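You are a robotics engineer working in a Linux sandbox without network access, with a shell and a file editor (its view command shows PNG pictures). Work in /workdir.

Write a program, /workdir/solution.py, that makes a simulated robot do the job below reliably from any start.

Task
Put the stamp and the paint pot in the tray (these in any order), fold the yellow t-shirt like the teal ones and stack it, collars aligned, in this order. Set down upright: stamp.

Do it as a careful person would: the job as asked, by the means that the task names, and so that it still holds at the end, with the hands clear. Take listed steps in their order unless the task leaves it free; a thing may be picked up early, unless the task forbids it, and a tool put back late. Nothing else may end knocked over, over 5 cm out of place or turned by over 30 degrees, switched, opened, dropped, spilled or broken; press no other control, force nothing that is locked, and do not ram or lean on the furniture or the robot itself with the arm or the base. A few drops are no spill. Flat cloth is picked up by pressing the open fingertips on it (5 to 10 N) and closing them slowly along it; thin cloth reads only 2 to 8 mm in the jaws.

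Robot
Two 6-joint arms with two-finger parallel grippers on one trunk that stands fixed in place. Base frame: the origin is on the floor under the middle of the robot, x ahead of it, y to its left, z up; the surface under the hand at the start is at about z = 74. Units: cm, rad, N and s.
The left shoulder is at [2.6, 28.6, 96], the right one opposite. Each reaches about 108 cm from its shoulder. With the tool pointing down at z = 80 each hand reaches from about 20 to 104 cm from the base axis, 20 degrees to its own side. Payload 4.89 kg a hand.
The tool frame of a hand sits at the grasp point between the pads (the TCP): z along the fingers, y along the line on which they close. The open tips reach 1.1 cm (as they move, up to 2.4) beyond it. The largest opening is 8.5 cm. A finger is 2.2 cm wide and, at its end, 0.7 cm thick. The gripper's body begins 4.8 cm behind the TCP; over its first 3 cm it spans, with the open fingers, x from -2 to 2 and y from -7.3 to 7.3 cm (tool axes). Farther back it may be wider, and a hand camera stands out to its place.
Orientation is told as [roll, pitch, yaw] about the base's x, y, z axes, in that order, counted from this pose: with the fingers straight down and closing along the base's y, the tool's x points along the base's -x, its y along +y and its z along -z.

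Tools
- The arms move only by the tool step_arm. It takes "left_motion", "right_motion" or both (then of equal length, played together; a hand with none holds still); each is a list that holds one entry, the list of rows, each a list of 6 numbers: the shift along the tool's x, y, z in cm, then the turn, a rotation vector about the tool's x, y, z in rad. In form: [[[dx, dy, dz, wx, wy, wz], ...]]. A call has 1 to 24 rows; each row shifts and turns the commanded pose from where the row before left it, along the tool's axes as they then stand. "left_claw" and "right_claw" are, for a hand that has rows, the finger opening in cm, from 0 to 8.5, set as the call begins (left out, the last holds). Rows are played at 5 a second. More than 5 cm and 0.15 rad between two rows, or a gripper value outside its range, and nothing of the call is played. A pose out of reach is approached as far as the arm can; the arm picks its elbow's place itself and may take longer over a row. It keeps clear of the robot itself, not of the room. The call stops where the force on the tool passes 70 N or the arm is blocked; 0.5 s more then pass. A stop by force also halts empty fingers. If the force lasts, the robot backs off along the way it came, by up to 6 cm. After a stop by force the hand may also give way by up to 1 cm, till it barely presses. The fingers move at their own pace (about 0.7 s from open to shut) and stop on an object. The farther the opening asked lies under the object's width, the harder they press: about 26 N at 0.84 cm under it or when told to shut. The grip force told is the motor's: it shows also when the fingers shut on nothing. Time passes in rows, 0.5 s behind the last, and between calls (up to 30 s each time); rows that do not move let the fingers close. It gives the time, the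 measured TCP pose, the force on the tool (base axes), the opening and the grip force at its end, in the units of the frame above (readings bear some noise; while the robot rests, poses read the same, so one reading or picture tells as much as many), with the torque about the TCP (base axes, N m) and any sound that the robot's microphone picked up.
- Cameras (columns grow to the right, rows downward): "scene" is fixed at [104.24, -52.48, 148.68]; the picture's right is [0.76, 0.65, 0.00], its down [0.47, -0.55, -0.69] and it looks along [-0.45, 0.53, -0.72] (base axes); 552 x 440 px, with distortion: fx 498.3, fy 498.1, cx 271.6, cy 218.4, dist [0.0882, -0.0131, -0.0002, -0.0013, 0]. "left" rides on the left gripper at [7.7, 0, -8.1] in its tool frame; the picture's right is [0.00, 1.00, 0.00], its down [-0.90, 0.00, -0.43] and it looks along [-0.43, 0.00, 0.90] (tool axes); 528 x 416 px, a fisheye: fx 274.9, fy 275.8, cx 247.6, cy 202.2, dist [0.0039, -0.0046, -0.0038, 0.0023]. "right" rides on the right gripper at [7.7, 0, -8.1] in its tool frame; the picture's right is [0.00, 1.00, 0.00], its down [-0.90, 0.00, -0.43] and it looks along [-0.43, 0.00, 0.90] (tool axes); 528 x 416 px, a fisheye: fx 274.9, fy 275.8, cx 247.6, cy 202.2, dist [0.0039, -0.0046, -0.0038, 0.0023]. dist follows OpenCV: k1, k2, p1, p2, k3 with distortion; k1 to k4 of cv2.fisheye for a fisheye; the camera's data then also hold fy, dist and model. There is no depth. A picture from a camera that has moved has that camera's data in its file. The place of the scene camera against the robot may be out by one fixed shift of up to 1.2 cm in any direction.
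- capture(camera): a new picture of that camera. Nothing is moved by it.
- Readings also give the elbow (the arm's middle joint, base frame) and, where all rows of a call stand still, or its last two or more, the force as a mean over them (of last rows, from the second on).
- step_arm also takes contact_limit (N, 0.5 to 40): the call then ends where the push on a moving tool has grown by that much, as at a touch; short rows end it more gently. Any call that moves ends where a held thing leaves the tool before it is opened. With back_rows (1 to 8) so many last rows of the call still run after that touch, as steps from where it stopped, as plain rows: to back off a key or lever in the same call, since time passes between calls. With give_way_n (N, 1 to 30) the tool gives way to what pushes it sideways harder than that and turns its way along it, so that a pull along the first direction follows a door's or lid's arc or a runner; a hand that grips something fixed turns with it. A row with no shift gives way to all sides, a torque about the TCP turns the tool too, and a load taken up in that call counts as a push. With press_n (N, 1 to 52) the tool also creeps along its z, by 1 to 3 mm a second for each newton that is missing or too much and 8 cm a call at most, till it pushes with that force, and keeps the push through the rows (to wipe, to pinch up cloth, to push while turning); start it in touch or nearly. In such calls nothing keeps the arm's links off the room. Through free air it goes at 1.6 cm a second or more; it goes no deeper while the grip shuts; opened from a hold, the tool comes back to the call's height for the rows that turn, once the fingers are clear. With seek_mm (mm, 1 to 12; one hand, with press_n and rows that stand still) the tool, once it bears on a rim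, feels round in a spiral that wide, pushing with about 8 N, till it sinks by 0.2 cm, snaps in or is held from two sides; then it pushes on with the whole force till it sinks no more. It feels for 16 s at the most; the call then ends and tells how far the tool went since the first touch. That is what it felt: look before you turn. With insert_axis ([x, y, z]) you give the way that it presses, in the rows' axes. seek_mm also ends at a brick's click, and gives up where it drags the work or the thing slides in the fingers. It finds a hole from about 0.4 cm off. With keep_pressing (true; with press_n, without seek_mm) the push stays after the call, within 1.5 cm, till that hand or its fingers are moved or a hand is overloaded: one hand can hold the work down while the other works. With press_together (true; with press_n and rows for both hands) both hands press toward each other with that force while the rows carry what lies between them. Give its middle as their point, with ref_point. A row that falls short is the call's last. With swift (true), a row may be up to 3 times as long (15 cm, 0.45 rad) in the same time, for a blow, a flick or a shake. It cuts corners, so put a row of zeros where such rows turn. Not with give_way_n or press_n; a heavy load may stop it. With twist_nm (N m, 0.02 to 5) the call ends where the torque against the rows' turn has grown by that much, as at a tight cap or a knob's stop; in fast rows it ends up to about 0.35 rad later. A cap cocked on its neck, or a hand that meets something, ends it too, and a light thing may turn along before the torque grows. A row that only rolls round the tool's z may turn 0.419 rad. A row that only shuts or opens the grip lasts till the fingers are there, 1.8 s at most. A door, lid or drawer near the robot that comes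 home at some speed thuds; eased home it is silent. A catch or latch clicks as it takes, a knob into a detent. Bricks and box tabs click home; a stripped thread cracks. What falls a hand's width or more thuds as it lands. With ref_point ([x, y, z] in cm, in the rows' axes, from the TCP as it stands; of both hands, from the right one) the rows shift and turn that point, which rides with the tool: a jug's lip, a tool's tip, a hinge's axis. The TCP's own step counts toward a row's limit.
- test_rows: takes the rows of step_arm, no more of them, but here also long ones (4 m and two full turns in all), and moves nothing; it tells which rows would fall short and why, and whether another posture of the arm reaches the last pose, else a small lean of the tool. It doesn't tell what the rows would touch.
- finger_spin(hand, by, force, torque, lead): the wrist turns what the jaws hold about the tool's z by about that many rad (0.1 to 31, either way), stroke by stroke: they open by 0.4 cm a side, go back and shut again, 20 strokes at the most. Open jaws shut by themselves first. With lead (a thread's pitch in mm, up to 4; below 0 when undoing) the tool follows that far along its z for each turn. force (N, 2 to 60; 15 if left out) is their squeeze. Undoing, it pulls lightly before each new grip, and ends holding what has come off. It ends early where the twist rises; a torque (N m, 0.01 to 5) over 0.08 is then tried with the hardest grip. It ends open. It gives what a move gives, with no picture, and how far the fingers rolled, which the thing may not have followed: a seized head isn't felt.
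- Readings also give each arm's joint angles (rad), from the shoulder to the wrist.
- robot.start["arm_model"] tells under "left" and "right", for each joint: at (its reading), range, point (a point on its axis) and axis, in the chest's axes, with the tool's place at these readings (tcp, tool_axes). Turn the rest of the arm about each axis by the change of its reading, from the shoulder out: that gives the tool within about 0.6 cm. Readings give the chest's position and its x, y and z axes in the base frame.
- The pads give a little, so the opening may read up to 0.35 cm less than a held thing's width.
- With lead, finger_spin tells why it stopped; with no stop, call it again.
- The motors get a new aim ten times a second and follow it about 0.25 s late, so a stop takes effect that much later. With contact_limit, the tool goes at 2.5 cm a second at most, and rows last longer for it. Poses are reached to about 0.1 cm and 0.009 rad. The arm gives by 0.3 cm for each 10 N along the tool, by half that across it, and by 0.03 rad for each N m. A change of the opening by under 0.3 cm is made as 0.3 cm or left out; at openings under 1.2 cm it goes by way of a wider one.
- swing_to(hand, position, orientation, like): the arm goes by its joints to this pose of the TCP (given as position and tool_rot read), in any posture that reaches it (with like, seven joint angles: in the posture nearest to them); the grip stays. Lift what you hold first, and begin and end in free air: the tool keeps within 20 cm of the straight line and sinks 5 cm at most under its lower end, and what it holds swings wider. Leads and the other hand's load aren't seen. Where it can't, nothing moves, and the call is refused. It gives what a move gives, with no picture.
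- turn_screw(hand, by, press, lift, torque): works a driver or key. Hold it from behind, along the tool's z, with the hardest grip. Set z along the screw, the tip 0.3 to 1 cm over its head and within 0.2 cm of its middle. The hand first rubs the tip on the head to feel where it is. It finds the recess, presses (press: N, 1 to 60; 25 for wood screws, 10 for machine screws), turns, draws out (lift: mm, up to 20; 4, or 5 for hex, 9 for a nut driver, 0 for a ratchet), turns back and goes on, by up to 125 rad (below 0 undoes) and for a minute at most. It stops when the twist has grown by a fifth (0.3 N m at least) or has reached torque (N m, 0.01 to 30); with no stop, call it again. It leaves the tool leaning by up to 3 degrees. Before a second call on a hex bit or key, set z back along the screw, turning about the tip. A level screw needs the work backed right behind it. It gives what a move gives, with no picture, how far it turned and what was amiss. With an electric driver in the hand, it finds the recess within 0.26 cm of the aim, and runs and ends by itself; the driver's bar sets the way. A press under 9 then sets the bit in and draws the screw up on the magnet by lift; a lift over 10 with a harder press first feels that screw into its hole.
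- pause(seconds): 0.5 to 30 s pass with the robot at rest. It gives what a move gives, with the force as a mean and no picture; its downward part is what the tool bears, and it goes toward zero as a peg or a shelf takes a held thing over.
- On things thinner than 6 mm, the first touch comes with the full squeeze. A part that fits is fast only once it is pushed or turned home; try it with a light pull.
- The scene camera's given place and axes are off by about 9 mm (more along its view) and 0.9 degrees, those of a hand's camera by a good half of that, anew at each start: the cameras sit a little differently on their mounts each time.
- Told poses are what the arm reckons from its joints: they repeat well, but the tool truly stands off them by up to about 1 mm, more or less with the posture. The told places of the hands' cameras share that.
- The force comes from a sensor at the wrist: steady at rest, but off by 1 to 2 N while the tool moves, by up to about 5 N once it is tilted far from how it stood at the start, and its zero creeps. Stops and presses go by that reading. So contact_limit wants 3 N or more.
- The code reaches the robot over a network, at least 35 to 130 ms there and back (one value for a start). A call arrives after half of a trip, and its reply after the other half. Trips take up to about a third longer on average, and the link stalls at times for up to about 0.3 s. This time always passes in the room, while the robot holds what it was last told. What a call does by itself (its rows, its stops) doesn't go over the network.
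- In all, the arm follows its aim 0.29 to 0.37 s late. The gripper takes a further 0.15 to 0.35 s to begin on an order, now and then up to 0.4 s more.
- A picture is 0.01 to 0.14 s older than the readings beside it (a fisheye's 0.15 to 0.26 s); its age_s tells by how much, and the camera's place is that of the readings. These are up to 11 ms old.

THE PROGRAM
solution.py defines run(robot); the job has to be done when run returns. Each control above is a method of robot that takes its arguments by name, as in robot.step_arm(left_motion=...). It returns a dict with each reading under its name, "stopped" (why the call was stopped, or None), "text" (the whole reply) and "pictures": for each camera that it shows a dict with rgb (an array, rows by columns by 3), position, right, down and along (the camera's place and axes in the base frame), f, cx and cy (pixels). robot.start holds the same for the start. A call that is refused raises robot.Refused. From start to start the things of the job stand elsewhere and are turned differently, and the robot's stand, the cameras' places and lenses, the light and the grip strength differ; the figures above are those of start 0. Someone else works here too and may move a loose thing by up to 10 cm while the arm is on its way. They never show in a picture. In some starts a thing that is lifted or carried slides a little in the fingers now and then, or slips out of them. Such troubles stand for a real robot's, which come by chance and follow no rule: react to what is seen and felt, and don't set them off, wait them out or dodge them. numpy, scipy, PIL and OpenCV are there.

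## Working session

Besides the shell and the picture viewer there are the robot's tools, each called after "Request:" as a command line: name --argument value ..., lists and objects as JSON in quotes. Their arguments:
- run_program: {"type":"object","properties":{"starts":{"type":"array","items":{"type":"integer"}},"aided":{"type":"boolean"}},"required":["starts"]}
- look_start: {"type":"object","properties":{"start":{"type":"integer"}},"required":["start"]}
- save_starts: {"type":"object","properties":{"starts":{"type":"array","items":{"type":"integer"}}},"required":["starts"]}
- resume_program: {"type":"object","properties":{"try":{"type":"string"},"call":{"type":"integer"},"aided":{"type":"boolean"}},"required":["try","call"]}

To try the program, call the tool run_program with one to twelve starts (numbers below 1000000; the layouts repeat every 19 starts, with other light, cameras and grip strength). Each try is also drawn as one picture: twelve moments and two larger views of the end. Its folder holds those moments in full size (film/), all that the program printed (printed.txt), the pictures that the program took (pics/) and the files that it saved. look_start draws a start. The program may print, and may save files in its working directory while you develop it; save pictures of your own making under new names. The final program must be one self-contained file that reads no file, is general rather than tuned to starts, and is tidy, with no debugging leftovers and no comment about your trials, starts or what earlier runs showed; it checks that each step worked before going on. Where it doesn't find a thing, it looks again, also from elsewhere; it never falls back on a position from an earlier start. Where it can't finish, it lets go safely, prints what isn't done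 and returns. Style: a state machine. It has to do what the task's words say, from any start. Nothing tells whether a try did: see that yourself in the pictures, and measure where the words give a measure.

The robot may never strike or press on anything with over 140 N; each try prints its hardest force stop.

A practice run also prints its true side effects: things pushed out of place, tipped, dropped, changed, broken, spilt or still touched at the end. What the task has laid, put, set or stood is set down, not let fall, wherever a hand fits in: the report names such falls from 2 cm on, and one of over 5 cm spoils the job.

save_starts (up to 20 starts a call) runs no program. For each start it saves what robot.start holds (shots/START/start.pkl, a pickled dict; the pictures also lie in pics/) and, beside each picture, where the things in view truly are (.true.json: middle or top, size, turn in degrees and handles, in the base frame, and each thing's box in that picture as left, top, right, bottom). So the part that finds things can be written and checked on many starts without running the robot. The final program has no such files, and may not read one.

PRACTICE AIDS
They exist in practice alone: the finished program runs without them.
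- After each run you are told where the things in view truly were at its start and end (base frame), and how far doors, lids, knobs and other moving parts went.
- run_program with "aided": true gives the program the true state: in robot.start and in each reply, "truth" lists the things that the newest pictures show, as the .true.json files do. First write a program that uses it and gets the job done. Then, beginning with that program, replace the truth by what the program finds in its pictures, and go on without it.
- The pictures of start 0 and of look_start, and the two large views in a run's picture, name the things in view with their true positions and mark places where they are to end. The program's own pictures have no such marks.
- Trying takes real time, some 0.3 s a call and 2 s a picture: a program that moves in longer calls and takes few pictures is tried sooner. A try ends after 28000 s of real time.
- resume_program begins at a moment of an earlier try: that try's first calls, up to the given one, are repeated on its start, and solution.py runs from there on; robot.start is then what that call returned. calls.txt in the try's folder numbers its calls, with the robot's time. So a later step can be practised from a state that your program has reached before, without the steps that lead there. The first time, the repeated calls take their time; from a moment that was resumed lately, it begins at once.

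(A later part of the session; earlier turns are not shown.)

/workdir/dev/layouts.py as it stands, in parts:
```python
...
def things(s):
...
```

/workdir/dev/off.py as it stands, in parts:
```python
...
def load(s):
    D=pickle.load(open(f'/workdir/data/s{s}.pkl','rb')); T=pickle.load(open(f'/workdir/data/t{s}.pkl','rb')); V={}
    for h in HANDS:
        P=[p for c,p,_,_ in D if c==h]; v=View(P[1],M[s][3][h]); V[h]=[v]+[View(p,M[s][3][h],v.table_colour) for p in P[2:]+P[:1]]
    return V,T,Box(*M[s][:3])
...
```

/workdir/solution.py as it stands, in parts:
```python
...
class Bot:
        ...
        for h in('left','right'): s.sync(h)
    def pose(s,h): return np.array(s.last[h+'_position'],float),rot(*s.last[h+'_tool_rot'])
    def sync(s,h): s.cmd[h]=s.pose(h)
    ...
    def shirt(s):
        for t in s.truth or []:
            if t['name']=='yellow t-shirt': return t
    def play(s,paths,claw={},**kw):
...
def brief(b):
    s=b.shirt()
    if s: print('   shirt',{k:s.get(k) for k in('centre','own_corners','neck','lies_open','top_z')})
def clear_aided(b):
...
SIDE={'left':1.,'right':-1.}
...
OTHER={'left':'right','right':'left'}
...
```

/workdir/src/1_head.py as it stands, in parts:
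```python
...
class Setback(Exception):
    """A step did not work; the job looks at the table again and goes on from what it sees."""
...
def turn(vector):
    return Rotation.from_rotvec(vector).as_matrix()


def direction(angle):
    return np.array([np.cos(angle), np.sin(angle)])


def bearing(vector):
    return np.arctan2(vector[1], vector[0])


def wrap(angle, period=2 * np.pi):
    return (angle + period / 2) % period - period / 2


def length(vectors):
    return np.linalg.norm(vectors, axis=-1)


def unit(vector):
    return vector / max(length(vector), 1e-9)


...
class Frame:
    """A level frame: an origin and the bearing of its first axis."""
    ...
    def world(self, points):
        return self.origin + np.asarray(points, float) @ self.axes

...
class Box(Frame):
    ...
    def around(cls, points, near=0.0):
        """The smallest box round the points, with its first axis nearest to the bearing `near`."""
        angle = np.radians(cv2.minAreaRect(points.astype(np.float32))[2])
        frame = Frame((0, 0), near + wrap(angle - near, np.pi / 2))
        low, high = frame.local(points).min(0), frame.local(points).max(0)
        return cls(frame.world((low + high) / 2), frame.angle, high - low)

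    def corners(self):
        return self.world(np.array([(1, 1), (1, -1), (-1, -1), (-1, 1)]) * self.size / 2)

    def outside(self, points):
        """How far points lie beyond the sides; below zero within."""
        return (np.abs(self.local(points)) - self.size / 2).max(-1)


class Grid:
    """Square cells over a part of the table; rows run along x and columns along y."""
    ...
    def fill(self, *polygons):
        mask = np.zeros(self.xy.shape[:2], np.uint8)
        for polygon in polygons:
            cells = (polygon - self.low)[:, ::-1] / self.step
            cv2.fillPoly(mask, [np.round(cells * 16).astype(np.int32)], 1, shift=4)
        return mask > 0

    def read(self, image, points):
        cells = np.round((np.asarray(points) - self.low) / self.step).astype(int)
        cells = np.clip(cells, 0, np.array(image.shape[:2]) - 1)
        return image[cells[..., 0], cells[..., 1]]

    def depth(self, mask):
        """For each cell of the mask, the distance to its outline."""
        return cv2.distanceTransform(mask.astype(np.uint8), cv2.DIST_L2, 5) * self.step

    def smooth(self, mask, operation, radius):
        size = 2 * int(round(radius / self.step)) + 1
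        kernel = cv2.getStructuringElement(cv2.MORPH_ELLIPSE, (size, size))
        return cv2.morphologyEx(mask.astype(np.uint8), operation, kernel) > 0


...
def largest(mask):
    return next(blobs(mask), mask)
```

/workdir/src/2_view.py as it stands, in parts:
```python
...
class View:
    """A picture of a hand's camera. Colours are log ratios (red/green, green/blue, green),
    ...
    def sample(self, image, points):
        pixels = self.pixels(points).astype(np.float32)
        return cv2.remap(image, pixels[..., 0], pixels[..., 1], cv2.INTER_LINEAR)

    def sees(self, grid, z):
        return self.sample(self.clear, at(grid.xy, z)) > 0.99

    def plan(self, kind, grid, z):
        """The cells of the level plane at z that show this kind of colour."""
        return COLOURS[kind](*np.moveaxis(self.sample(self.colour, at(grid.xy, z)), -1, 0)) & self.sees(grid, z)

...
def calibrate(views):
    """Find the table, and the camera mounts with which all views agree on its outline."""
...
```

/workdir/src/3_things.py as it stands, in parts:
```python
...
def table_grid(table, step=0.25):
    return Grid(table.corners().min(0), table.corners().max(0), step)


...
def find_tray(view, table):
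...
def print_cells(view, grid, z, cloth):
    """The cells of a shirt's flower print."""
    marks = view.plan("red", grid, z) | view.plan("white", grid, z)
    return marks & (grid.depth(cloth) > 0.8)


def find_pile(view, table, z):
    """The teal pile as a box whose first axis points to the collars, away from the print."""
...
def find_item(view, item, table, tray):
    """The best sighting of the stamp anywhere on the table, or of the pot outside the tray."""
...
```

```bash
cd /workdir; cat > src/4_shirt.py <<'E'
# ---------------------------------------------------------------- recognising the shirt

# One half of the flat shirt, as (distance from the collar, distance from the middle line).
HALF_OUTLINE = np.array([(1.2, 0), (0, 5.7), (5.2, 17.2), (12.5, 25), (19.5, 20), (18.5, 16.9), (47.3, 17.2)])
OUTLINE = np.vstack([HALF_OUTLINE, HALF_OUTLINE[:0:-1] * (1, -1)])
SHIRT_LENGTH = HALF_OUTLINE[-1, 0]
CORNERS = {"hem": (HALF_OUTLINE[6], np.array([0.707, 0.707])), "sleeve": (HALF_OUTLINE[3], np.array([0.1, 1.0]))}
Grip = namedtuple("Grip", "place inward")  # a place to pinch, and the way from there into the cloth


class Cloth:
    """The yellow shirt as one picture shows it on the level plane at z."""

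    def __init__(self, view, table, z):
        self.grid = grid = Grid(table.corners().min(0) - (6, 0), table.corners().max(0), 0.2)
        self.seen = view.sees(grid, z)
        yellow = grid.smooth(view.plan("yellow", grid, z), cv2.MORPH_OPEN, 0.4)
        self.mask = largest(grid.smooth(yellow, cv2.MORPH_CLOSE, 0.6))
        self.points = grid.xy[self.mask]
        self.area = len(self.points) * grid.step ** 2
        self.depth = grid.depth(self.mask)
        self.on_table = table.outside(grid.xy) < -2.0
        self.print = grid.xy[print_cells(view, grid, z, self.mask)]
        self.face_up = len(self.print) * grid.step ** 2 > 10
        self.whole = not (grid.smooth(self.mask, cv2.MORPH_DILATE, 0.8) & self.on_table & ~self.seen).any()

    def grip(self, merit, inset=1.3):
        """The place on the table, far enough within the outline, that has the highest merit."""
        places = self.grid.xy[(self.depth >= inset) & self.on_table]
        merits = merit(places) if len(places) else np.array([-np.inf])
        if merits.max() == -np.inf:
            return None
        place = places[merits > merits.max() - 0.15].mean(0)
        return Grip(place, unit(self.points[length(self.points - place) < 5].mean(0) - place))

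    def corner(self, near, outward, inset=1.3):
        """The grip that lies farthest outward within a hand's width of a point."""
        return self.grip(lambda p: np.where(length(p - near) < 7, p @ outward, -np.inf), inset)

    def sides(self, frame, stations):
        """The right and the left edge at stations along a frame's axis."""
        local = frame.local(self.points)
        bands = [local[np.abs(local[:, 0] - station) < 0.6, 1] for station in stations]
        if min(map(len, bands)) == 0:
            raise Setback("the shirt does not lie as expected")
        return np.array([(band.min(), band.max()) for band in bands])

    def body_frame(self, stations):
        """The frame of a shirt that lies hem away: along its middle line, counted from the collar."""
        frame = Frame((self.points[:, 0].max() - SHIRT_LENGTH, self.points[:, 1].mean()), 0.0)
        for _ in range(2):
            slope, offset = np.polyfit(stations, self.sides(frame, stations).mean(1), 1)
            frame = Frame(frame.world((0, offset)), frame.angle + np.arctan(slope))
            hem = np.percentile(frame.local(self.points)[:, 0], 98.5) + 0.3
            frame = Frame(frame.world((hem - SHIRT_LENGTH, 0)), frame.angle)
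        return frame


def spaced(polygon, step):
    """Points round a polygon, its corners among them."""
    edges = zip(polygon, np.roll(polygon, -1, axis=0))
    return np.vstack([np.linspace(a, b, max(1, round(length(b - a) / step)), endpoint=False) for a, b in edges])


class Drape:
    """The shirt, doubled along the line between two held points of its outline and laid out in a frame."""

    RIM = spaced(OUTLINE, 1.5)

    def __init__(self, left, right, frame):
        self.held, self.frame = (left, right), frame
        self.crease = Frame((left + right) / 2, bearing(right - left) - np.pi / 2)

    def place(self, points):
        local = self.crease.local(points)
        return self.frame.world(np.stack([np.abs(local[..., 0]), local[..., 1]], -1))

    def halves(self):
        local = self.crease.local(self.RIM)
        return [self.frame.world(np.c_[np.maximum(sign * local[:, 0], 0), local[:, 1]]) for sign in (1, -1)]

    def corner(self, cloth, name, side):
        """A grip on a corner of the shirt; None if other cloth lies with it or it is off the table."""
        point, outward = (vector * (1, side) for vector in CORNERS[name])
        if min(length(point - held) for held in self.held) < 4.5:
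            place = self.place(point)
            outward = unit(place - self.place(point - 8 * outward))
        else:
            place = self.place(point)
            outward = unit(self.place(point + outward) - place)
            if cloth.grid.read(cloth.grid.fill(*self.halves()), place + 2.5 * outward):
                return None
        grip = cloth.corner(place, outward)
        return grip if grip and cloth.grid.read(cloth.depth, grip.place + 2.5 * outward) < 0.5 else None

    def hangs_from_hem(self):
        return all(held[0] > SHIRT_LENGTH - 4 and abs(held[1]) > 12 for held in self.held)


def recognise(cloth, left, right):
    """The drape that best explains the cloth laid down from these two places, and how well it does."""
    middle = (left + right) / 2
    grid = Grid(middle - (58, 42), middle + (10, 42), 0.7)
    usable = cloth.grid.read(cloth.seen & cloth.on_table, grid.xy)
    shown = cloth.grid.read(cloth.mask, grid.xy) & usable

    def drape(pair, shift):
        return Drape(*pair, Frame(middle + (1, 0) + shift[:2], bearing(right - left) - np.pi / 2 + shift[2] / 30))

    def mismatch(shift, pair):
        shape = grid.fill(*drape(pair, shift).halves()) & usable
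        return 1 - np.count_nonzero(shape & shown) / max(1, np.count_nonzero(shape | shown))

    holds = spaced(OUTLINE, 3.5)
    pairs = [(a, b) for a in holds for b in holds
             if a[1] + b[1] >= 0 and -2 < length(a - b) - length(left - right) < 8]
    pairs.sort(key=lambda pair: mismatch(np.zeros(3), pair))
    simplex = np.vstack([np.zeros(3), 1.5 * np.eye(3)])
    fits = [(minimize(mismatch, np.zeros(3), (pair,), "Nelder-Mead",
                      options=dict(initial_simplex=simplex, maxfev=50)), pair) for pair in pairs[:14]]
    if not fits:
        raise Setback("the shirt was not held by two far points")
    fit, pair = min(fits, key=lambda entry: entry[0].fun)
    return drape(pair, fit.x), 1 - fit.fun


E
cat > src/5_arms.py <<'E'
# ---------------------------------------------------------------- moving the arms

Pose = namedtuple("Pose", "point axes")
OPEN = 8.5
CLEAR = TABLE + 15  # empty hands travel at least this high
CAMERA = np.array([7.7, 0.0, -8.1])


def tool_axes(heading=0.0, lean=0.0):
    """Fingers that lean toward the heading and close level, across it."""
    return turn(heading * UP) @ turn([0, -lean, 0]) @ FINGERS_DOWN


def heading_of(axes):
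    return bearing(axes[:, 1]) - np.pi / 2


def shoulder(hand):
    return np.array([6.0, 42.0 * SIDE[hand], 96.0])


def outward(hand, point):
    """The bearing in which a lean gains the most reach."""
    return bearing(point[:2] - shoulder(hand)[:2]) + 0.15 * SIDE[hand]


def farthest(hand, y):
    """The largest x at which a hand can work on the table at this y."""
    return shoulder(hand)[0] + np.sqrt(max(0.0, 102.5 ** 2 - (y - shoulder(hand)[1]) ** 2))


def reaches(hand, point, axes):
    """Whether upper arm and forearm span the way to the first wrist joint of this pose."""
    wrist = point - 24.2 * axes[:, 2] - shoulder(hand)
    forward = at(direction(bearing(wrist) + SIDE[hand] * np.arcsin(min(1.0, 13.4 / length(wrist[:2])))), 0)
    joint = wrist - 10.0 * unit(np.cross(axes[:, 2], np.cross(UP, forward)))
    return np.hypot(joint @ forward, joint[2]) < 80.6


def free_pose(hand, point, heading=0.0, lean=0.0):
    """The pose with this heading and lean, tipped outward as far as the reach needs."""
    point = np.asarray(point, float)
    pivot = at(direction(outward(hand, point) - np.pi / 2), 0)
    for tip in np.arange(0, 1.4, 0.03):
        axes = turn(tip * pivot) @ tool_axes(heading, lean)
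        if reaches(hand, point, axes):
            return Pose(point, axes)
    raise Setback(f"{point.round()} is out of the {hand} hand's reach")


def level_pose(hand, point, heading, lean=0.0):
    """A pose whose fingers close level, as near the heading as the reach allows; None if there is none."""
    for share in np.linspace(0, 1, 6):
        for more in np.arange(lean, 0.45 + 0.2 * share, 0.03):
            axes = tool_axes(heading + share * (outward(hand, point) - heading), more)
            if reaches(hand, point, axes):
                return Pose(point, axes)
    return None


def easy_heading(hand, heading):
    """Of the two headings that close along the same line, the one that suits this arm."""
    return wrap(heading + 0.4 * SIDE[hand], np.pi) - 0.4 * SIDE[hand]


def lookout(hand, centre, radius, height):
    """The pose nearest to overhead from which the camera sees a disc of the table past the fingers."""
    offsets = [(back, aside) for back in range(0, 52, 3) for aside in range(0, 52, 3)]
    for back, aside in sorted(offsets, key=lambda offset: np.hypot(*offset)):
        near, far = np.arctan2([back - radius, back + radius], height)
        axes = tool_axes(0.0, (near + far) / 2 - 0.12)
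        point = at(centre + np.array([-back, SIDE[hand] * aside]), TABLE + height) - axes @ CAMERA
        if far - near < 0.8 and reaches(hand, point, axes):
            return Pose(point, axes)
    raise Setback(f"the {hand} camera cannot be brought over {np.round(centre)}")


def arc(start, end, height, count=6):
    """Points of a half ellipse from start (left out) to end."""
    angles = np.linspace(0, np.pi, count + 1)[1:, None]
    return start + (end - start) * (1 - np.cos(angles)) / 2 + height * np.sin(angles) * UP


class Arms:
    """Both arms, moved along poses of the base frame."""

    def __init__(self, robot):
        self.robot, self.reading = robot, robot.start
        self.aim = {hand: self.pose(hand) for hand in HANDS}
        self.opening = {hand: self.gap(hand) for hand in HANDS}

    def pose(self, hand):
        axes = Rotation.from_euler("xyz", self.reading[hand + "_tool_rot"]).as_matrix() @ FINGERS_DOWN
        return Pose(np.array(self.reading[hand + "_position"], float), axes)

    def gap(self, hand):
        return self.reading[hand + "_finger_gap"]

    def holds(self, hand):
        return self.opening[hand] == 0 and self.gap(hand) > 0.08

    def picture(self, hand):
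        return self.robot.capture(camera=hand)["pictures"][hand]

    def move(self, ways, opening=None, step=4.7, rest=0, **options):
        """Move hands together through their lists of poses; a bare point keeps the hand's axes.
        `opening` is for all of these hands or a dict by hand. Tells whether a contact limit ended it."""
        paths = {hand: [self.aim[hand]] for hand in ways}
        for leg in range(max(map(len, ways.values()))):
            legs = {}
            for hand, way in ways.items():
                start = paths[hand][-1]
                goal = way[leg] if leg < len(way) else start
                goal = goal if isinstance(goal, Pose) else Pose(np.asarray(goal, float), start.axes)
                legs[hand] = start, goal.point - start.point, Rotation.from_matrix(start.axes.T @ goal.axes).as_rotvec()
            count = int(np.ceil(max(max(length(shift) / step, length(spin) / 0.14) for _, shift, spin in legs.values())
                                - 0.01))
            for hand, (start, shift, spin) in legs.items():
                paths[hand] += [Pose(start.point + shift * i / count, start.axes @ turn(spin * i / count))
                                for i in range(1, count + 1)]
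        for path in paths.values():
            path += [path[-1]] * max(rest, len(path) == 1)
        if opening is not None:
            self.opening.update(opening if isinstance(opening, dict) else dict.fromkeys(ways, opening))
        rows = len(next(iter(paths.values()))) - 1
        return any(self.play({hand: path[i:i + 25] for hand, path in paths.items()}, options)
                   for i in range(0, rows, 24))

    def play(self, paths, options):
        orders = {}
        for hand, path in paths.items():
            rows = [[*(a.axes.T @ (b.point - a.point)), *Rotation.from_matrix(a.axes.T @ b.axes).as_rotvec()]
                    for a, b in zip(path, path[1:])]
            orders[hand + "_motion"] = [np.array(rows).tolist()]
            orders[hand + "_claw"] = float(np.clip(self.opening[hand], 0, OPEN))
        self.reading = self.robot.step_arm(**orders, **options)
        stopped = self.reading["stopped"]
        short = [hand for hand, path in paths.items() if length(self.pose(hand).point - path[-1].point) > 1.5]
        for hand, path in paths.items():
            self.aim[hand] = self.pose(hand) if stopped or short or "press_n" in options else path[-1]
        if stopped and "contact_limit" not in options:
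            raise Setback(f"a move was stopped: {stopped}")
        if short and not stopped and "press_n" not in options:
            raise Setback(f"the {short[0]} hand fell short of its goal")
        return bool(stopped)

    def stay(self, hands, opening=None, rows=1, **options):
        return self.move({hand: [self.aim[hand]] for hand in hands}, opening, rest=rows, **options)

    def overhead(self, hand, *goals):
        """A way for an empty hand: up out of the things, across, and down to its goals."""
        way = []
        for pose in (self.aim[hand], goals[0]):
            lift = max(0.0, CLEAR - pose.point[2])
            way.append(Pose(pose.point - pose.axes[:, 2] * lift / max(0.5, -pose.axes[2, 2]), pose.axes))
        return way + list(goals)


E
cat > src/6_job.py <<'E'
# ---------------------------------------------------------------- the job

CLOTH_LEVEL = TABLE + 0.5
PINCH_HEIGHT = 2.9  # the TCP above the surface when the open fingertips near it
LANE = 57.0  # the width between pile and tray in which the shirt is spread


class Job:
    """The state machine. Each state is a method that does one step, checks it and names the next state."""

    # state: (how often it may be entered, where to go on after a setback in it)
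    STATES = {
        "survey": (3, "survey"),
        "check_tray": (16, "check_tray"),
        "put_away": (10, "check_tray"),
        "make_room": (14, "make_room"),
        "gather": (8, "make_room"),
        "inspect": (24, "make_room"),
        "lay_again": (18, "make_room"),
        "fold_sides": (6, "make_room"),
        "return_tray": (10, "return_tray"),
        "fold_half": (6, "make_room"),
        "stack": (5, "make_room"),
        "check_stack": (12, "check_stack"),
    }

    def __init__(self, robot):
        self.robot, self.arms = robot, Arms(robot)
        self.visits = Counter()
        self.mounts = {hand: np.zeros(6) for hand in HANDS}
        self.table_colours = dict.fromkeys(HANDS)
        self.table = self.tray = self.pile = self.edge = None
        self.middle = 0.0  # the y about which the hands work
        self.tray_shift = None  # how far the tray has been pushed aside
        self.errand = self.laid_from = self.grips = None
        self.undone = {"the stamp is not in the tray", "the paint pot is not in the tray",
                       "the yellow t-shirt is not folded and stacked"}

    def run(self, state="survey"):
        while state != "done":
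            limit, fallback = self.STATES[state]
            self.visits[state] += 1
            if self.visits[state] > limit:
                print(f"Giving up: '{state}' was tried {limit} times.")
                break
            try:
                state = self.enter(state)
            except (Setback, self.robot.Refused) as trouble:
                print(f"{state}: {trouble}")
                self.let_go()
                state = fallback
        self.let_go()
        print("Not done: " + "; ".join(sorted(self.undone)) if self.undone else "Done.")

    def enter(self, state):
        return getattr(self, state)()

    def let_go(self):
        """Set down whatever the hands hold, open them and take them up."""
        arms = self.arms
        for hand in HANDS:
            try:
                if arms.holds(hand):
                    point = arms.aim[hand].point
                    if arms.gap(hand) < 2 and point[2] > CLEAR:
                        point = at((self.edge + 18, self.middle + 12 * SIDE[hand]), CLEAR)
                        arms.move({hand: [free_pose(hand, point)]})
                    arms.move({hand: [at(point, TABLE + PINCH_HEIGHT)]}, contact_limit=5)
                if arms.opening[hand] == 0:
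                    arms.stay([hand], min(OPEN, arms.gap(hand) + 3))
                arms.move({hand: arms.overhead(hand, arms.aim[hand])[:1]})
            except (Setback, self.robot.Refused) as trouble:
                print(f"letting go: {trouble}")

    # ------------------------------------------------------------ looking

    def view(self, hand):
        view = View(self.arms.picture(hand), self.mounts[hand], self.table_colours[hand])
        self.table_colours[hand] = view.table_colour
        return view

    def parking(self, hand, y):
        """A pose that leaves the other hand room to work at this y."""
        return free_pose(hand, (56, SIDE[hand] * max(SIDE[hand] * y + 34, 20), TABLE + 32))

    def travel(self, ways, opening=None, **options):
        """Take empty hands overhead to their poses; a hand that is not named gets out of the way."""
        ways = {hand: self.arms.overhead(hand, *way) for hand, way in ways.items()}
        opening = None if opening is None else dict.fromkeys(ways, opening)
        for hand, way in list(ways.items()):
            other = OTHER[hand]
            if other not in ways and not self.arms.holds(other):
                ways[other] = self.arms.overhead(other, self.parking(other, way[-1].point[1]))[:2]
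        return self.arms.move(ways, opening, **options)

    def look(self, hand, centre, radius=14.0, height=42.0):
        pose = lookout(hand, np.asarray(centre, float), radius, height)
        if self.arms.opening[hand] < OPEN:
            self.arms.move({hand: self.arms.overhead(hand, pose)[:1]})
        self.travel({hand: [pose]}, OPEN, rest=2)
        self.arms.aim[hand] = self.arms.pose(hand)
        return self.view(hand)

    def views_of(self, centre, radius=14.0, height=42.0):
        """Views of a place: from overhead first, then wider ones from both sides."""
        centre = np.asarray(centre, float)
        near = "left" if centre[1] > 0 else "right"
        yield self.look(near, centre, radius, height)
        yield self.look(near, centre + (0, 14 * SIDE[near]), 26, 54)
        yield self.look(OTHER[near], centre + (0, -14 * SIDE[near]), 26, 54)

    def seek(self, name, finder, views):
        for view in views:
            found = finder(view)
            if found is not None:
                return found
        raise Setback(f"the {name} is not seen")

    def see_tray(self):
        self.tray = self.seek("tray", lambda view: find_tray(view, self.table), self.views_of(self.tray.origin, 18, 46))
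        return self.tray

    def see_pile(self):
        self.pile = self.seek("pile", lambda view: find_pile(view, self.table, TABLE + 3.3),
                              self.views_of(self.pile.origin, 19, 46))
        return self.pile

    def see_cloth(self, centre, radius=26.0, height=54.0, z=CLOTH_LEVEL):
        """The whole shirt; where a picture cuts it off, the next is taken over what that one shows."""
        centre = np.asarray(centre, float)
        hand = "left" if centre[1] > 0 else "right"
        for attempt in range(4):
            cloth = Cloth(self.look(hand, centre, radius, height), self.table, z)
            if cloth.area > 150 and cloth.whole:
                return cloth
            if cloth.area > 50:
                centre = (cloth.points.min(0) + cloth.points.max(0)) / 2
            radius, height = max(radius, 26) + 2, 54
            hand = OTHER[hand] if attempt else hand
        raise Setback("the yellow t-shirt is not seen whole")

    def survey(self):
        """Look over the table from three stands; find its outline, the camera mounts, tray and pile."""
        views = {hand: [] for hand in HANDS}
        aside = 5 * self.visits["survey"] - 5
        for x, y, z, heading in ((80, 24, 116, 1.3), (66, 28, 124, 0.0), (80, 26, 116, -1.3)):
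            self.travel({hand: [free_pose(hand, (x, SIDE[hand] * (y + aside), z), SIDE[hand] * heading, 0.05)]
                         for hand in HANDS}, OPEN, rest=2)
            for hand in HANDS:
                views[hand].append(self.view(hand))
        self.table, self.mounts = calibrate(views)
        self.edge = self.table.corners()[2:, 0].mean()
        views = views["left"] + views["right"]
        self.tray = self.seek("tray", lambda view: find_tray(view, self.table), views)
        grid = table_grid(self.table, 1.0)
        teal = largest(np.any([view.plan("teal", grid, TABLE + 3) for view in views], axis=0))
        if teal.sum() < 200:
            raise Setback("the pile is not seen")
        self.pile = Box.around(grid.xy[teal])
        self.see_pile()
        return "check_tray"

    # ------------------------------------------------------------ stamp and paint pot

    def check_tray(self):
        """See where stamp and pot are, and choose the next to be put away."""
        sightings, stowed, tray = {}, {}, None
        grid = table_grid(self.table, 0.5)
        for view in self.views_of((self.tray.origin[0] + 4, self.tray.origin[1] - 10), 24, 52):
            tray = tray or find_tray(view, self.table)
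            if tray is None:
                continue
            for item in (STAMP, POT):
                sighting = None if item in sightings or item in stowed else find_item(view, item, self.table, tray)
                if sighting and sighting.lying is None and tray.outside(sighting.place) < -2.0:
                    stowed[item] = sighting.place
                elif sighting:
                    sightings[item] = sighting
            label = grid.xy[view.plan("red", grid, TABLE + 2) & (tray.outside(grid.xy) < -0.5)]
            if POT not in sightings and len(label) > 1:
                stowed[POT] = label.mean(0)
            if len(sightings) + len(stowed) == 2:
                break
        else:
            raise Setback("the tray, the stamp or the paint pot is not seen")
        self.tray = tray
        for item in (STAMP, POT):
            (self.undone.discard if item in stowed else self.undone.add)(f"the {item.name} is not in the tray")
        if not sightings:
            return "make_room" if "the yellow t-shirt is not folded and stacked" in self.undone else "done"
        item = min(sightings, key=lambda item: length(sightings[item].place - tray.origin))
        other = POT if item is STAMP else STAMP
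        other = stowed[other] if other in stowed else sightings[other].place
        slots = tray.world([(sign * (tray.size[0] / 2 - 5.2), 0) for sign in (1, -1)])
        obstacles = np.vstack([grid.xy[view.plan("yellow", grid, TABLE + 2.5)],
                               other + 2.6 * direction(np.arange(0, 6.2, 0.4)).T])
        self.errand = item, sightings[item], max(slots, key=lambda slot: length(slot - other)), obstacles
        return "put_away"

    def grasp_for(self, item, place, slot, obstacles):
        """The hand and its axes for the pick and for the slot, with the fingers clear of other things."""
        choices = []
        for hand in HANDS:
            for heading in np.arange(-1.5, 1.6, 0.25):
                for lean in np.arange(0, 0.56, 0.05):
                    pick = tool_axes(heading, lean)
                    drop = tool_axes(np.clip(outward(hand, slot) if lean else 0.0, heading - 1, heading + 1), lean)
                    if all(reaches(hand, at(xy, TABLE + z), axes) for z in (item.grip_height, 9)
                           for xy, axes in ((place, pick), (slot, drop))):
                        fingers = place + np.outer((1, -1), pick[:2, 1]) * (item.grip_width / 2 + 2)
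                        room = length(obstacles[:, None] - fingers).min()
                        cost = 3 * lean + 0.3 * abs(heading) + max(0, 3.5 - room) + (hand == "right")
                        choices.append((cost, hand, pick, drop))
                        break
        return min(choices, key=lambda choice: choice[0])[1:] if choices else None

    def carry_way(self, item, place, slot, obstacles):
        """Places to carry an item through and the height of its foot: low where there is a way round things."""
        def room(points):
            return length(points[:, None] - obstacles).min()

        needed = min(item.radius + 2.0, room(np.array([place, slot])) - 0.4)
        across = direction(bearing(slot - place) + np.pi / 2)
        for detour in (0, 4, -4, 8, -8):
            for share in (0.5, 0.15):
                via = place + share * (slot - place) + detour * across
                if room(np.vstack([np.linspace(place, via, 12), np.linspace(via, slot, 12)])) > needed:
                    return [via, slot], 3.8
        return [slot], 9.5

    def put_away(self):
        """Pick up the chosen item, carry it to its slot in the tray and set it down by touch."""
        item, sighting, slot, obstacles = self.errand
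        arms = self.arms
        if sighting.lying is not None:
            raise Setback(f"the {item.name} lies on its side")
        grasp = self.grasp_for(item, sighting.place, slot, obstacles)
        if grasp is None:
            raise Setback(f"no hand reaches both the {item.name} and the tray")
        hand, pick, drop = grasp
        height = TABLE + item.grip_height
        self.travel({hand: [Pose(at(sighting.place, height) - 10 * pick[:, 2], pick)]}, OPEN, rest=2)
        closer = find_item(self.view(hand), item, self.table, self.tray)
        if closer is None or closer.lying is not None or length(closer.place - sighting.place) > 2.5:
            raise Setback(f"the {item.name} is no longer where it was")
        grip = at(closer.place, height)
        arms.move({hand: [grip - 6 * pick[:, 2]]}, item.grip_width + 2.6)
        if arms.move({hand: [grip]}, contact_limit=6):
            raise Setback(f"the fingers met something on their way to the {item.name}")
        arms.stay([hand], 0)
        if abs(arms.gap(hand) - item.grip_width + 0.15) > 0.6:
            raise Setback(f"the {item.name} is not between the fingers")
        way, lift = self.carry_way(item, closer.place, slot, obstacles)
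        way = [at(place, height + lift) for place in way]
        arms.move({hand: [grip + lift * UP, *way[:-1], Pose(way[-1], drop), at(slot, height + 3.8)]}, step=3)
        if not arms.holds(hand):
            raise Setback(f"the {item.name} slipped out")
        arms.move({hand: [at(slot, height - 1)]}, contact_limit=4)
        if arms.pose(hand).point[2] > height + 1.7:
            arms.move({hand: [*way[::-1], Pose(grip + lift * UP, pick)]}, step=3)
            raise Setback(f"the {item.name} touched down too high")
        arms.stay([hand], item.grip_width + 2.2)
        return "check_tray"

    # ------------------------------------------------------------ room for the shirt

    def push_tray(self, shift):
        """Slide the tray along one of its axes with the sides of both fingers."""
        tray, way = self.tray, unit(shift)
        half = tray.size[np.abs(tray.axes @ way).argmax()] / 2
        start = at(tray.origin - way * (half + 1.1), TABLE + 2.7)
        pose = level_pose("left", start, easy_heading("left", bearing(way)))
        if pose is None:
            raise Setback("the tray is out of reach")
        self.travel({"left": [Pose(start - at(2 * way, -5), pose.axes)]}, 6.0)
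        if self.arms.move({"left": [start - at(2 * way, 0)]}, contact_limit=5):
            raise Setback("the fingers met something beside the tray")
        self.arms.move({"left": [start + at(shift, 0), start + at(shift - 1.5 * way, 0)]}, step=1.5)

    def hem_limit(self, middle):
        """The largest x at which the hands can lay the hem about this y, and then fold its corners in."""
        laying = [farthest(hand, middle + 16 * SIDE[hand]) - 1 for hand in HANDS]
        folding = [max(min(farthest(hand, middle + side * y) for y in (16, 5)) for hand in HANDS) + 0.5
                   for side in (1, -1)]
        return min(laying + folding)

    def lane(self, shift=0.0):
        """The right and the left side of the free lane, and the y at which the shirt is best folded."""
        right, left = self.pile.corners()[:, 1].max(), self.tray.corners()[:, 1].min() + shift
        return right, left, float(np.clip(0.0, right + 24, left - 27))

    def make_room(self):
        """Push the tray aside if the lane beside the pile is too narrow or too far to one side."""
        def roomy(shift):
            right, left, middle = self.lane(shift)
            return left - right > LANE - 4 and (middle > -1 or self.hem_limit(middle) > self.edge + 35)

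        if roomy(0):
            return "gather"
        tray = self.see_tray()
        way = max([*tray.axes, *-tray.axes], key=lambda axis: axis[1])
        spare = self.table.corners()[:, 1].max() - tray.corners()[:, 1].max() - 4
        shift = way / way[1] * min(spare, next((shift + 4 for shift in range(30) if roomy(shift)), 30))
        self.tray_shift = tray.origin if self.tray_shift is None else self.tray_shift
        self.push_tray(shift)
        self.see_tray()
        return "gather" if spare < shift[1] + 1 else "make_room"

    def return_tray(self):
        """Push the tray back to where it stood."""
        if self.tray_shift is not None:
            shift = self.tray_shift - self.see_tray().origin
            if length(shift) > 2.5:
                way = max([*self.tray.axes, *-self.tray.axes], key=lambda axis: axis @ shift)
                self.push_tray(way * (way @ shift))
                return "return_tray"
            self.tray_shift = None
        return "check_stack"

    # ------------------------------------------------------------ handling cloth

    def pinch(self, grips, headings, opening=4.0, surface=TABLE):
        """Pinch cloth with these hands; one that comes up empty tries again farther in."""
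        arms = self.arms
        for attempt in range(3):
            poses = {}
            for hand, grip in grips.items():
                point = at(grip.place + 0.8 * attempt * grip.inward, surface + PINCH_HEIGHT)
                poses[hand] = level_pose(hand, point, headings[hand])
                if poses[hand] is None:
                    raise Setback(f"the cloth at {grip.place.round()} is out of the {hand} hand's reach")
            if attempt:
                arms.stay(grips, 2.0)
                arms.move({hand: [arms.aim[hand].point + 3 * UP] for hand in grips})
                arms.move({hand: [pose.point + 2 * UP, pose] for hand, pose in poses.items()}, opening + attempt)
            else:
                self.travel({hand: [pose] for hand, pose in poses.items()}, opening)
            arms.stay(grips, rows=3, press_n=7)
            arms.stay(grips, 0, press_n=7)
            grips = {hand: grip for hand, grip in grips.items() if not arms.holds(hand)}
            if not grips:
                return
        raise Setback("the fingers do not get hold of the cloth")

    def carry(self, ways, **options):
        """Move hands of which some hold cloth, and see that they still do."""
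        holding = [hand for hand in HANDS if self.arms.holds(hand)]
        touched = self.arms.move(ways, **options)
        if not all(map(self.arms.holds, holding)):
            raise Setback("the cloth slipped out")
        return touched

    def release(self, brushes, opening=3.0):
        """Open the fingers and brush on a little, which flattens the ridge that they pinched up."""
        self.arms.stay(brushes, opening)
        ways = {}
        for hand, brush in brushes.items():
            start = self.arms.aim[hand]
            end = start.point + at(brush, 0.6)
            end = end if reaches(hand, end - at(brush, 0) / 2, start.axes) else start.point
            ways[hand] = [end, end - 4 * start.axes[:, 2]]
        self.arms.move(ways, step=2)

    def gather(self):
        """Take a tip of the shirt, then twice the tip that trails farthest from it, and lay it out."""
        arms = self.arms
        right, left, _ = self.lane()
        self.middle = (right + left) / 2
        cloth = self.see_cloth((self.edge + 24, self.middle - 6), z=TABLE + 1.5)
        centre = cloth.points.mean(0)

        def merit(places):
            reachable = places[:, 0] < np.array([max(farthest(hand, y) for hand in HANDS) - 3 for y in places[:, 1]])
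            crowding = np.maximum(0, 7 - np.minimum(self.pile.outside(places), self.tray.outside(places)))
            return np.where(reachable, length(places - centre) - 2 * crowding, -np.inf)

        grip = cloth.grip(merit, 1.6)
        if grip is None:
            raise Setback("no part of the shirt is within reach")
        hand = "left" if grip.place[1] > 0 else "right"
        self.pinch({hand: grip}, {hand: 0.0})
        foot = np.array([self.edge + 11, self.middle])
        for last in (False, True):
            other = OTHER[hand]
            above = foot + (17, 18 * SIDE[hand])
            start = arms.aim[hand].point
            self.carry({hand: [free_pose(hand, at((start[:2] + foot) / 2, TABLE + 28)),
                               free_pose(hand, at(foot, TABLE + 56)), free_pose(hand, at(above, TABLE + 29))],
                        other: [self.parking(other, self.middle + 6 * SIDE[other])]})
            cloth = Cloth(self.look(other, foot + (0, 8 * SIDE[other]), 15, 42), self.table, CLOTH_LEVEL)
            grip = cloth.grip(lambda p: np.where((p - above) @ (foot - above) > 0, length(p - above), -np.inf), 1.4)
            if grip is None:
                raise Setback("the trailing tip is not seen")
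            self.pinch({other: grip}, {other: 0.0})
            if not last:
                arms.stay([hand], 6.0)
                hand = other
        return self.lay_out({hand: 0.0 for hand in HANDS}, from_hem=False)

    def lay_out(self, headings, from_hem):
        """Hang the shirt from both hands, stretch it, and draw it over the table's edge till it lies."""
        arms, edge = self.arms, self.edge
        right, left, best = self.lane()
        self.middle = best if from_hem else (right + left) / 2
        half = min(length(arms.aim["left"].point - arms.aim["right"].point) / 2 - 1.5, 14 if from_hem else 21)

        def abreast(stations, half):
            return {hand: [free_pose(hand, (x, self.middle + SIDE[hand] * half, z), headings[hand])
                           for x, z in stations] for hand in HANDS}

        start = np.mean([arms.aim[hand].point[0] for hand in HANDS])
        ways = abreast([((start + edge + 12) / 2, TABLE + 26), (edge + 8, TABLE + 48), (edge - 10, TABLE + 46)], half)
        self.carry({hand: [arms.aim[hand].point - 4 * arms.aim[hand].axes[:, 2], *ways[hand]] for hand in HANDS})
        self.carry({hand: [arms.aim[hand].point + (0, SIDE[hand] * (31 - half), 0)] for hand in HANDS},
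                   step=1, contact_limit=3)
        half = (arms.aim["left"].point[1] - arms.aim["right"].point[1]) / 2 - 0.9
        if from_hem:
            end = min(self.hem_limit(self.middle), edge + SHIRT_LENGTH + 2)
        else:
            end = min([edge + 40] + [farthest(hand, self.middle + SIDE[hand] * half) - 1 for hand in HANDS])
        low = TABLE + (3.3 if half < (left - right) / 2 - 5 else 6.5)
        self.carry(abreast([(edge - 10, TABLE + 14), (edge + 12, TABLE + 9), (end - 1, low + 1.7), (end, low)], half))
        self.laid_from = [arms.aim[hand].point[:2] for hand in HANDS]
        self.release({hand: np.array([1.0, SIDE[hand]]) for hand in HANDS}, 2.5)
        return "inspect"

    def can_hold(self, grips):
        left, right = (grips[hand].place for hand in HANDS)
        return (left[1] - right[1] > -8 and length(left - right) > 20
                and all(grip.place[0] < farthest(hand, grip.place[1]) + 0.5 for hand, grip in grips.items()))

    def inspect(self):
        """Recognise how the shirt lies, and choose the two corners that bring it nearer to flat and face down."""
        cloth = self.see_cloth((self.edge + 22, self.middle))
        drape, match = recognise(cloth, *self.laid_from)
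        if match < 0.72:
            return "gather"
        if drape.hangs_from_hem() and match > 0.86 and not cloth.face_up and self.grips[1]:
            return "fold_sides"
        hems, sleeves = ([drape.corner(cloth, name, side) for side in (1, -1)] for name in ("hem", "sleeve"))
        pairs = [sleeves]
        if all(hems):
            middle = (hems[0].place + hems[1].place) / 2
            body = Frame(middle, bearing(drape.place(np.array([30.0, 0.0])) - middle))
            ordered = sorted(hems, key=lambda grip: body.local(grip.place)[1], reverse=cloth.face_up)
            if self.can_hold(dict(zip(HANDS, ordered))):
                self.grips = dict(zip(HANDS, ordered)), True
                return "lay_again"
            pairs = list(zip(hems, sleeves))

        def effort(grips):
            outer_hand = "left" if self.middle > 0 else "right"
            hem_outside = any(grips[outer_hand] is hem for hem in hems) and abs(self.middle) > 8
            return max(length(grips[hand].place - shoulder(hand)[:2]) for hand in HANDS) + 15 * hem_outside

        choices = [dict(zip(HANDS, order)) for pair in pairs if all(pair) for order in (pair, pair[::-1])]
        choices = [grips for grips in choices if self.can_hold(grips)]
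        if not choices:
            return "gather"
        self.grips = min(choices, key=effort), False
        return "lay_again"

    def lay_again(self):
        """Pinch the two chosen corners and lay the shirt out from them."""
        grips, from_hem = self.grips
        line = bearing(grips["left"].place - grips["right"].place)
        self.pinch(grips, {hand: easy_heading(hand, line) for hand in HANDS})
        swing = wrap(np.pi / 2 - line)
        headings = {hand: np.clip(wrap(heading_of(self.arms.aim[hand].axes)) + swing, -1.7, 1.7) for hand in HANDS}
        return self.lay_out(headings, from_hem)

    # ------------------------------------------------------------ folding

    def fold_in(self, frame, grip, crease, height):
        """Turn the cloth at a grip over the line that runs beside the frame's axis at `crease`."""
        along, across = frame.local(grip.place)
        goal = frame.world((along, 2 * crease - across))
        own = "left" if crease > 0 else "right"
        hand = own
        if any(place[0] > farthest(own, place[1]) for place in (grip.place, goal)):
            hand = max(HANDS, key=lambda h: min(farthest(h, place[1]) - place[0] for place in (grip.place, goal)))
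        self.pinch({hand: grip}, {hand: frame.angle})
        start = self.arms.aim[hand]
        way = arc(start.point + 0.5 * UP, at(goal, TABLE + 3.5), height)
        heading = heading_of(start.axes)
        self.carry({hand: [free_pose(hand, point, heading) for point in way]}, step=3)
        self.release({hand: -np.sign(crease) * frame.axes[1]})

    def fold_sides(self):
        """Fold the sleeves and then the hem corners in, till the shirt is a strip as wide as the pile."""
        crease = self.pile.size[1] / 2 + 0.2
        centre = (self.edge + 22, self.middle)
        cloth = self.see_cloth(centre)
        frame = cloth.body_frame(np.arange(26, 42, 2.0))
        for side in (1, -1):
            grip = cloth.grip(lambda p: np.where(frame.local(p)[:, 0] < 22, side * frame.local(p)[:, 1], -np.inf), 1.2)
            self.fold_in(frame, grip, side * crease, 0.7 * (side * frame.local(grip.place)[1] - crease))
        cloth = self.see_cloth(centre)
        for side in (1, -1):
            corner = cloth.corner(frame.world((SHIRT_LENGTH - 1, 16 * side)), np.array([0.45, 0.9 * side]) @ frame.axes, 1.1)
            if corner is None:
                raise Setback("a corner of the hem is not seen")
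            grip = Grip(corner.place - 0.7 * frame.axes[0], corner.inward)
            self.fold_in(frame, grip, side * (crease - 0.2), 5.0)
        return "fold_half"

    def fold_half(self):
        """Take the strip by its shoulders, draw it taut, and lay the shoulders over on the hem."""
        arms = self.arms
        centre = (self.edge + 22, self.middle)
        cloth = self.see_cloth(centre)
        frame = cloth.body_frame(np.arange(20, 44, 2.0))
        headings = {hand: frame.angle - SIDE[hand] * np.pi / 2 for hand in HANDS}
        overhang = self.edge - frame.origin[0]
        if overhang > 0.5:
            along = overhang + 3.5
            sides = dict(zip(HANDS[::-1], cloth.sides(frame, [along])[0]))
            self.pinch({hand: Grip(frame.world((along, sides[hand] - 2 * SIDE[hand])), -SIDE[hand] * frame.axes[1])
                        for hand in HANDS}, headings)
            shift = at((overhang + 1.5) * frame.axes[0], 0)
            self.carry({hand: [arms.aim[hand].point + way for way in (1.7 * UP, shift + 1.7 * UP, shift + 0.7 * UP)]
                        for hand in HANDS}, step=2.5)
            arms.stay(HANDS, 3.5)
            cloth = self.see_cloth(centre)
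        local = frame.local(cloth.points)
        collar = np.percentile(local[:, 0], 0.3)
        middle = np.percentile(local[local[:, 0] < collar + 8, 1], (1, 99)).mean()
        ends = {hand: np.percentile(local[np.abs(local[:, 1] - middle - 8.3 * SIDE[hand]) < 1, 0], 0.5) + 1.4
                for hand in HANDS}
        self.pinch({hand: Grip(frame.world((ends[hand], middle + 8.3 * SIDE[hand])), frame.axes[0]) for hand in HANDS},
                   headings, 4.5)
        strip = SHIRT_LENGTH - 1.7
        drawn = (self.edge + 29 - strip - frame.origin[0]) / frame.axes[0, 0]
        ways = {}
        for hand in HANDS:
            inset = ends[hand] - collar
            start = at(frame.world((drawn + inset, 8.6 * SIDE[hand])), TABLE + 4.5)
            end = at(frame.world((drawn + strip - inset + 1.0, 8.6 * SIDE[hand])), TABLE + 4.3)
            ways[hand] = [arms.aim[hand].point + at(-2 * frame.axes[0], 2), start]
            ways[hand] += [free_pose(hand, point, headings[hand]) for point in arc(start, end, 15, 8)]
        self.carry(ways, step=3.5)
        self.release({hand: 3 * frame.axes[0] for hand in HANDS})
        return "stack"

    def stack(self):
        cloth = self.see_cloth((self.edge + 17, self.middle), 17, 44, TABLE + 1.8)
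        return "done"


def run(robot):
    Job(robot).run()
E
cat > src/9_dev.py <<'E'


# ================================================================ DEV ONLY
import builtins as _b, pickle as _pk, glob as _glob, time as _time, os as _os, traceback as _tb
np.set_printoptions(suppress=True, precision=1, linewidth=200)
def print(*a):
    with open('log.txt','a') as f: _b.print(*a,file=f)
    if not str(a[0]).startswith(' '): _b.print(*[str(x)[:150] for x in a])
class _Robot:
    def __init__(s,r): s.r=r; s.start=r.start; s.Refused=r.Refused; s.n=0; s.t=r.start['t']; s.truth=r.start.get('truth')
    def note(s,o):
        s.n+=1; s.t=o.get('t',s.t); s.truth=o.get('truth') or s.truth; return o
    def capture(s,**k): return s.note(s.r.capture(**k))
    def step_arm(s,**k):
        t=_time.time(); t0=s.t; o=s.note(s.r.step_arm(**k))
        print(f"  #{s.n} [{s.t:.0f} +{s.t-t0:.1f} r{_time.time()-t:.0f}]",*[f"{h[0]} {np.array(o[h+'_position'])} F{np.array(o[h+'_ft_force'])} g{o[h+'_finger_gap']}" for h in HANDS if h+'_motion' in k],*[x for x in k if '_motion' not in x and 'claw' not in x],(o['stopped'] or '')[:90])
        if 'short' in o['text'] or 'ound' in o['text'][-400:]: print('   TEXT',[l[:250] for l in o['text'].split('\n') if 'short' in l or 'ound' in l])
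        return o
def _enc(o):
    if isinstance(o,Box): return ('__Box',o.origin,o.angle,o.size)
    if isinstance(o,Frame): return ('__Frame',o.origin,o.angle)
    if isinstance(o,Item): return ('__Item',o.name)
    if hasattr(o,'_fields'): return ('__nt',type(o).__name__,[_enc(x) for x in o])
    if isinstance(o,Counter): return o
    if isinstance(o,dict): return {k:_enc(v) for k,v in o.items()}
    if isinstance(o,(list,tuple)): return type(o)(_enc(x) for x in o)
    return o
def _dec(o):
    if isinstance(o,tuple) and o and isinstance(o[0],str) and o[0].startswith('__'):
        return {'__Box':lambda:Box(*o[1:]),'__Frame':lambda:Frame(*o[1:]),'__Item':lambda:STAMP if o[1]=='stamp' else POT,'__nt':lambda:globals()[o[1]](*[_dec(x) for x in o[2]])}[o[0]]()
    if isinstance(o,Counter): return o
    if isinstance(o,dict): return {k:_dec(v) for k,v in o.items()}
    if isinstance(o,(list,tuple)): return type(o)(_dec(x) for x in o)
    return o
_D={}
def _draw():
    if 'img' in _D: cv2.imwrite(_D['name'],_D['img'][...,::-1])
def _px(p): return (int((_D['hi'][1]-p[1])/0.16),int((_D['hi'][0]-p[0])/0.16))
_ci=Cloth.__init__
def _cloth(s,view,table,z):
    _ci(s,view,table,z); j=_D['job']; c=(s.points.min(0)+s.points.max(0))/2 if s.area>50 else np.array([80,0]); y=np.clip(c[1],view.place[1]-25,view.place[1]+25)
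    _D['hi']=hi=np.array([j.edge+54,y+36]); g=Grid(hi-(62,72),hi,0.16)
    _D['img']=im=np.ascontiguousarray(np.clip(view.sample(view.rgb,at(g.xy,z)),0,255).astype(np.uint8)[::-1,::-1]); _D['name']=f"c{j.robot.n:03d}_{_D['state']}.png"
    for x in range(50,131,10): cv2.putText(im,str(x),(0,_px((x,0))[1]+3),0,.35,(0,0,255))
    for y in range(-80,81,10): cv2.putText(im,'|'+str(y),(_px((0,y))[0]-1,im.shape[0]-4),0,.35,(0,0,255))
    for t in j.robot.truth or []:
        if t['name']=='yellow t-shirt' and 'own_corners' in t:
            for k,p in enumerate(t['own_corners']+[t['neck']]): cv2.circle(im,_px(p),2,[(255,0,0),(255,0,0),(0,0,255),(0,0,255),(0,255,0)][k],-1)
            print('   truth',{k:t.get(k) for k in('centre','corners','top_z','lies_open')})
    print(f"   cloth {_D['name']} area {s.area:.0f} whole {s.whole} print {len(s.print)*.04:.0f} cam {view.place}"); _draw()
Cloth.__init__=_cloth
_rec=recognise
def recognise(cloth,l,r):
    d,m=_rec(cloth,l,r); print(f"   drape {d.held} match {m:.2f} span {length(l-r):.1f}")
    for h in d.halves(): cv2.polylines(_D['img'],[np.array([_px(p) for p in h])],True,(0,90,255),1)
    cv2.putText(_D['img'],f"{m:.2f} up={cloth.face_up}",(30,36),0,.5,(255,255,255)); _draw(); return d,m
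class _Job(Job):
    def enter(s,state):
        _D['state']=state; r=s.robot
        _pk.dump(dict(t=s.arms.reading['t'],pos=[s.arms.reading[h+'_position'] for h in HANDS],n=r.n,state=state,aim=_enc(s.arms.aim),opening=s.arms.opening,
                      job=_enc({k:v for k,v in s.__dict__.items() if k not in('robot','arms')})),open(f'st{r.n:03d}_{state}.pkl','wb'))
        print(f" == {state} @{r.n} t={r.t:.0f} real {_time.time()-_D['t0']:.0f}")
        if state in _CFG.get('stop',()): return 'done'
        if _time.time()-_D['t0']>_CFG.get('real',1e9) or _os.path.exists('/workdir/STOP'): return 'done'
        return super().enter(state)
    def view(s,hand):
        v=super().view(hand); _pk.dump((v.picture,s.mounts[hand],s.table_colours[hand],s.robot.truth),open(f'v{s.robot.n:03d}.pkl','wb')); return v
    def pinch(s,grips,*a,**k):
        print('   pinch',{h:g.place for h,g in grips.items()})
        if 'img' in _D:
            for h,g in grips.items(): cv2.drawMarker(_D['img'],_px(g.place),(255,0,255) if h=='left' else (0,255,255),0,9,1)
            _draw()
        return super().pinch(grips,*a,**k)
def run(robot):
    r=_Robot(robot); job=_Job(r); _D['job']=job; _D['t0']=_time.time(); state='survey'
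    if robot.start['t']>0:
        best=[]
        for f in _glob.glob('/workdir/runs/*/st*.pkl'):
            d=_pk.load(open(f,'rb')); best.append((length(np.ravel(d['pos'])-np.ravel([robot.start[h+'_position'] for h in HANDS]))+abs(d['t']-robot.start['t'])*.3,-_os.path.getmtime(f),f))
        e,_,f=min(best); d=_pk.load(open(f,'rb')); print('resume',f,round(e,2))
        job.__dict__.update(_dec(d['job'])); job.arms.aim=_dec(d['aim']); job.arms.opening=d['opening']; state=d['state']; r.n=d['n']; job.visits[state]-=1
    try: job.run(_CFG.get('state',state))
    except Exception: print(_tb.format_exc()[-1500:]); _b.print(_tb.format_exc()[-600:])
    print(f" == end t={r.t:.0f} real {_time.time()-_D['t0']:.0f}")
E
cat > dev/build.sh <<'E'
#!/bin/bash
# build.sh 'CFG dict'  -> dev build;  build.sh final -> clean build
cd /workdir
if [ "$1" = final ]; then cat src/[1-8]_*.py > solution.py; else cat src/[1-9]_*.py > solution.py; echo "_CFG=${1:-{\}}" >> solution.py; [ -n "$2" ] && cat $2 >> solution.py; fi
python3 -m py_compile solution.py && python3 -m pyflakes solution.py 2>/dev/null; wc -l solution.py
E
chmod +x dev/build.sh; dev/build.sh "{'stop':['gather']}"; tail -1 solution.py
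```

```text
1299 solution.py
_CFG={'stop':['gather']}
```

```bash
cd /workdir; sed -i 's/and not cloth.face_up and self.grips\[1\]:/and not cloth.face_up and self.grips and self.grips[1]:/' src/6_job.py; dev/build.sh "{'stop':['gather']}"
```

```text
1299 solution.py
```

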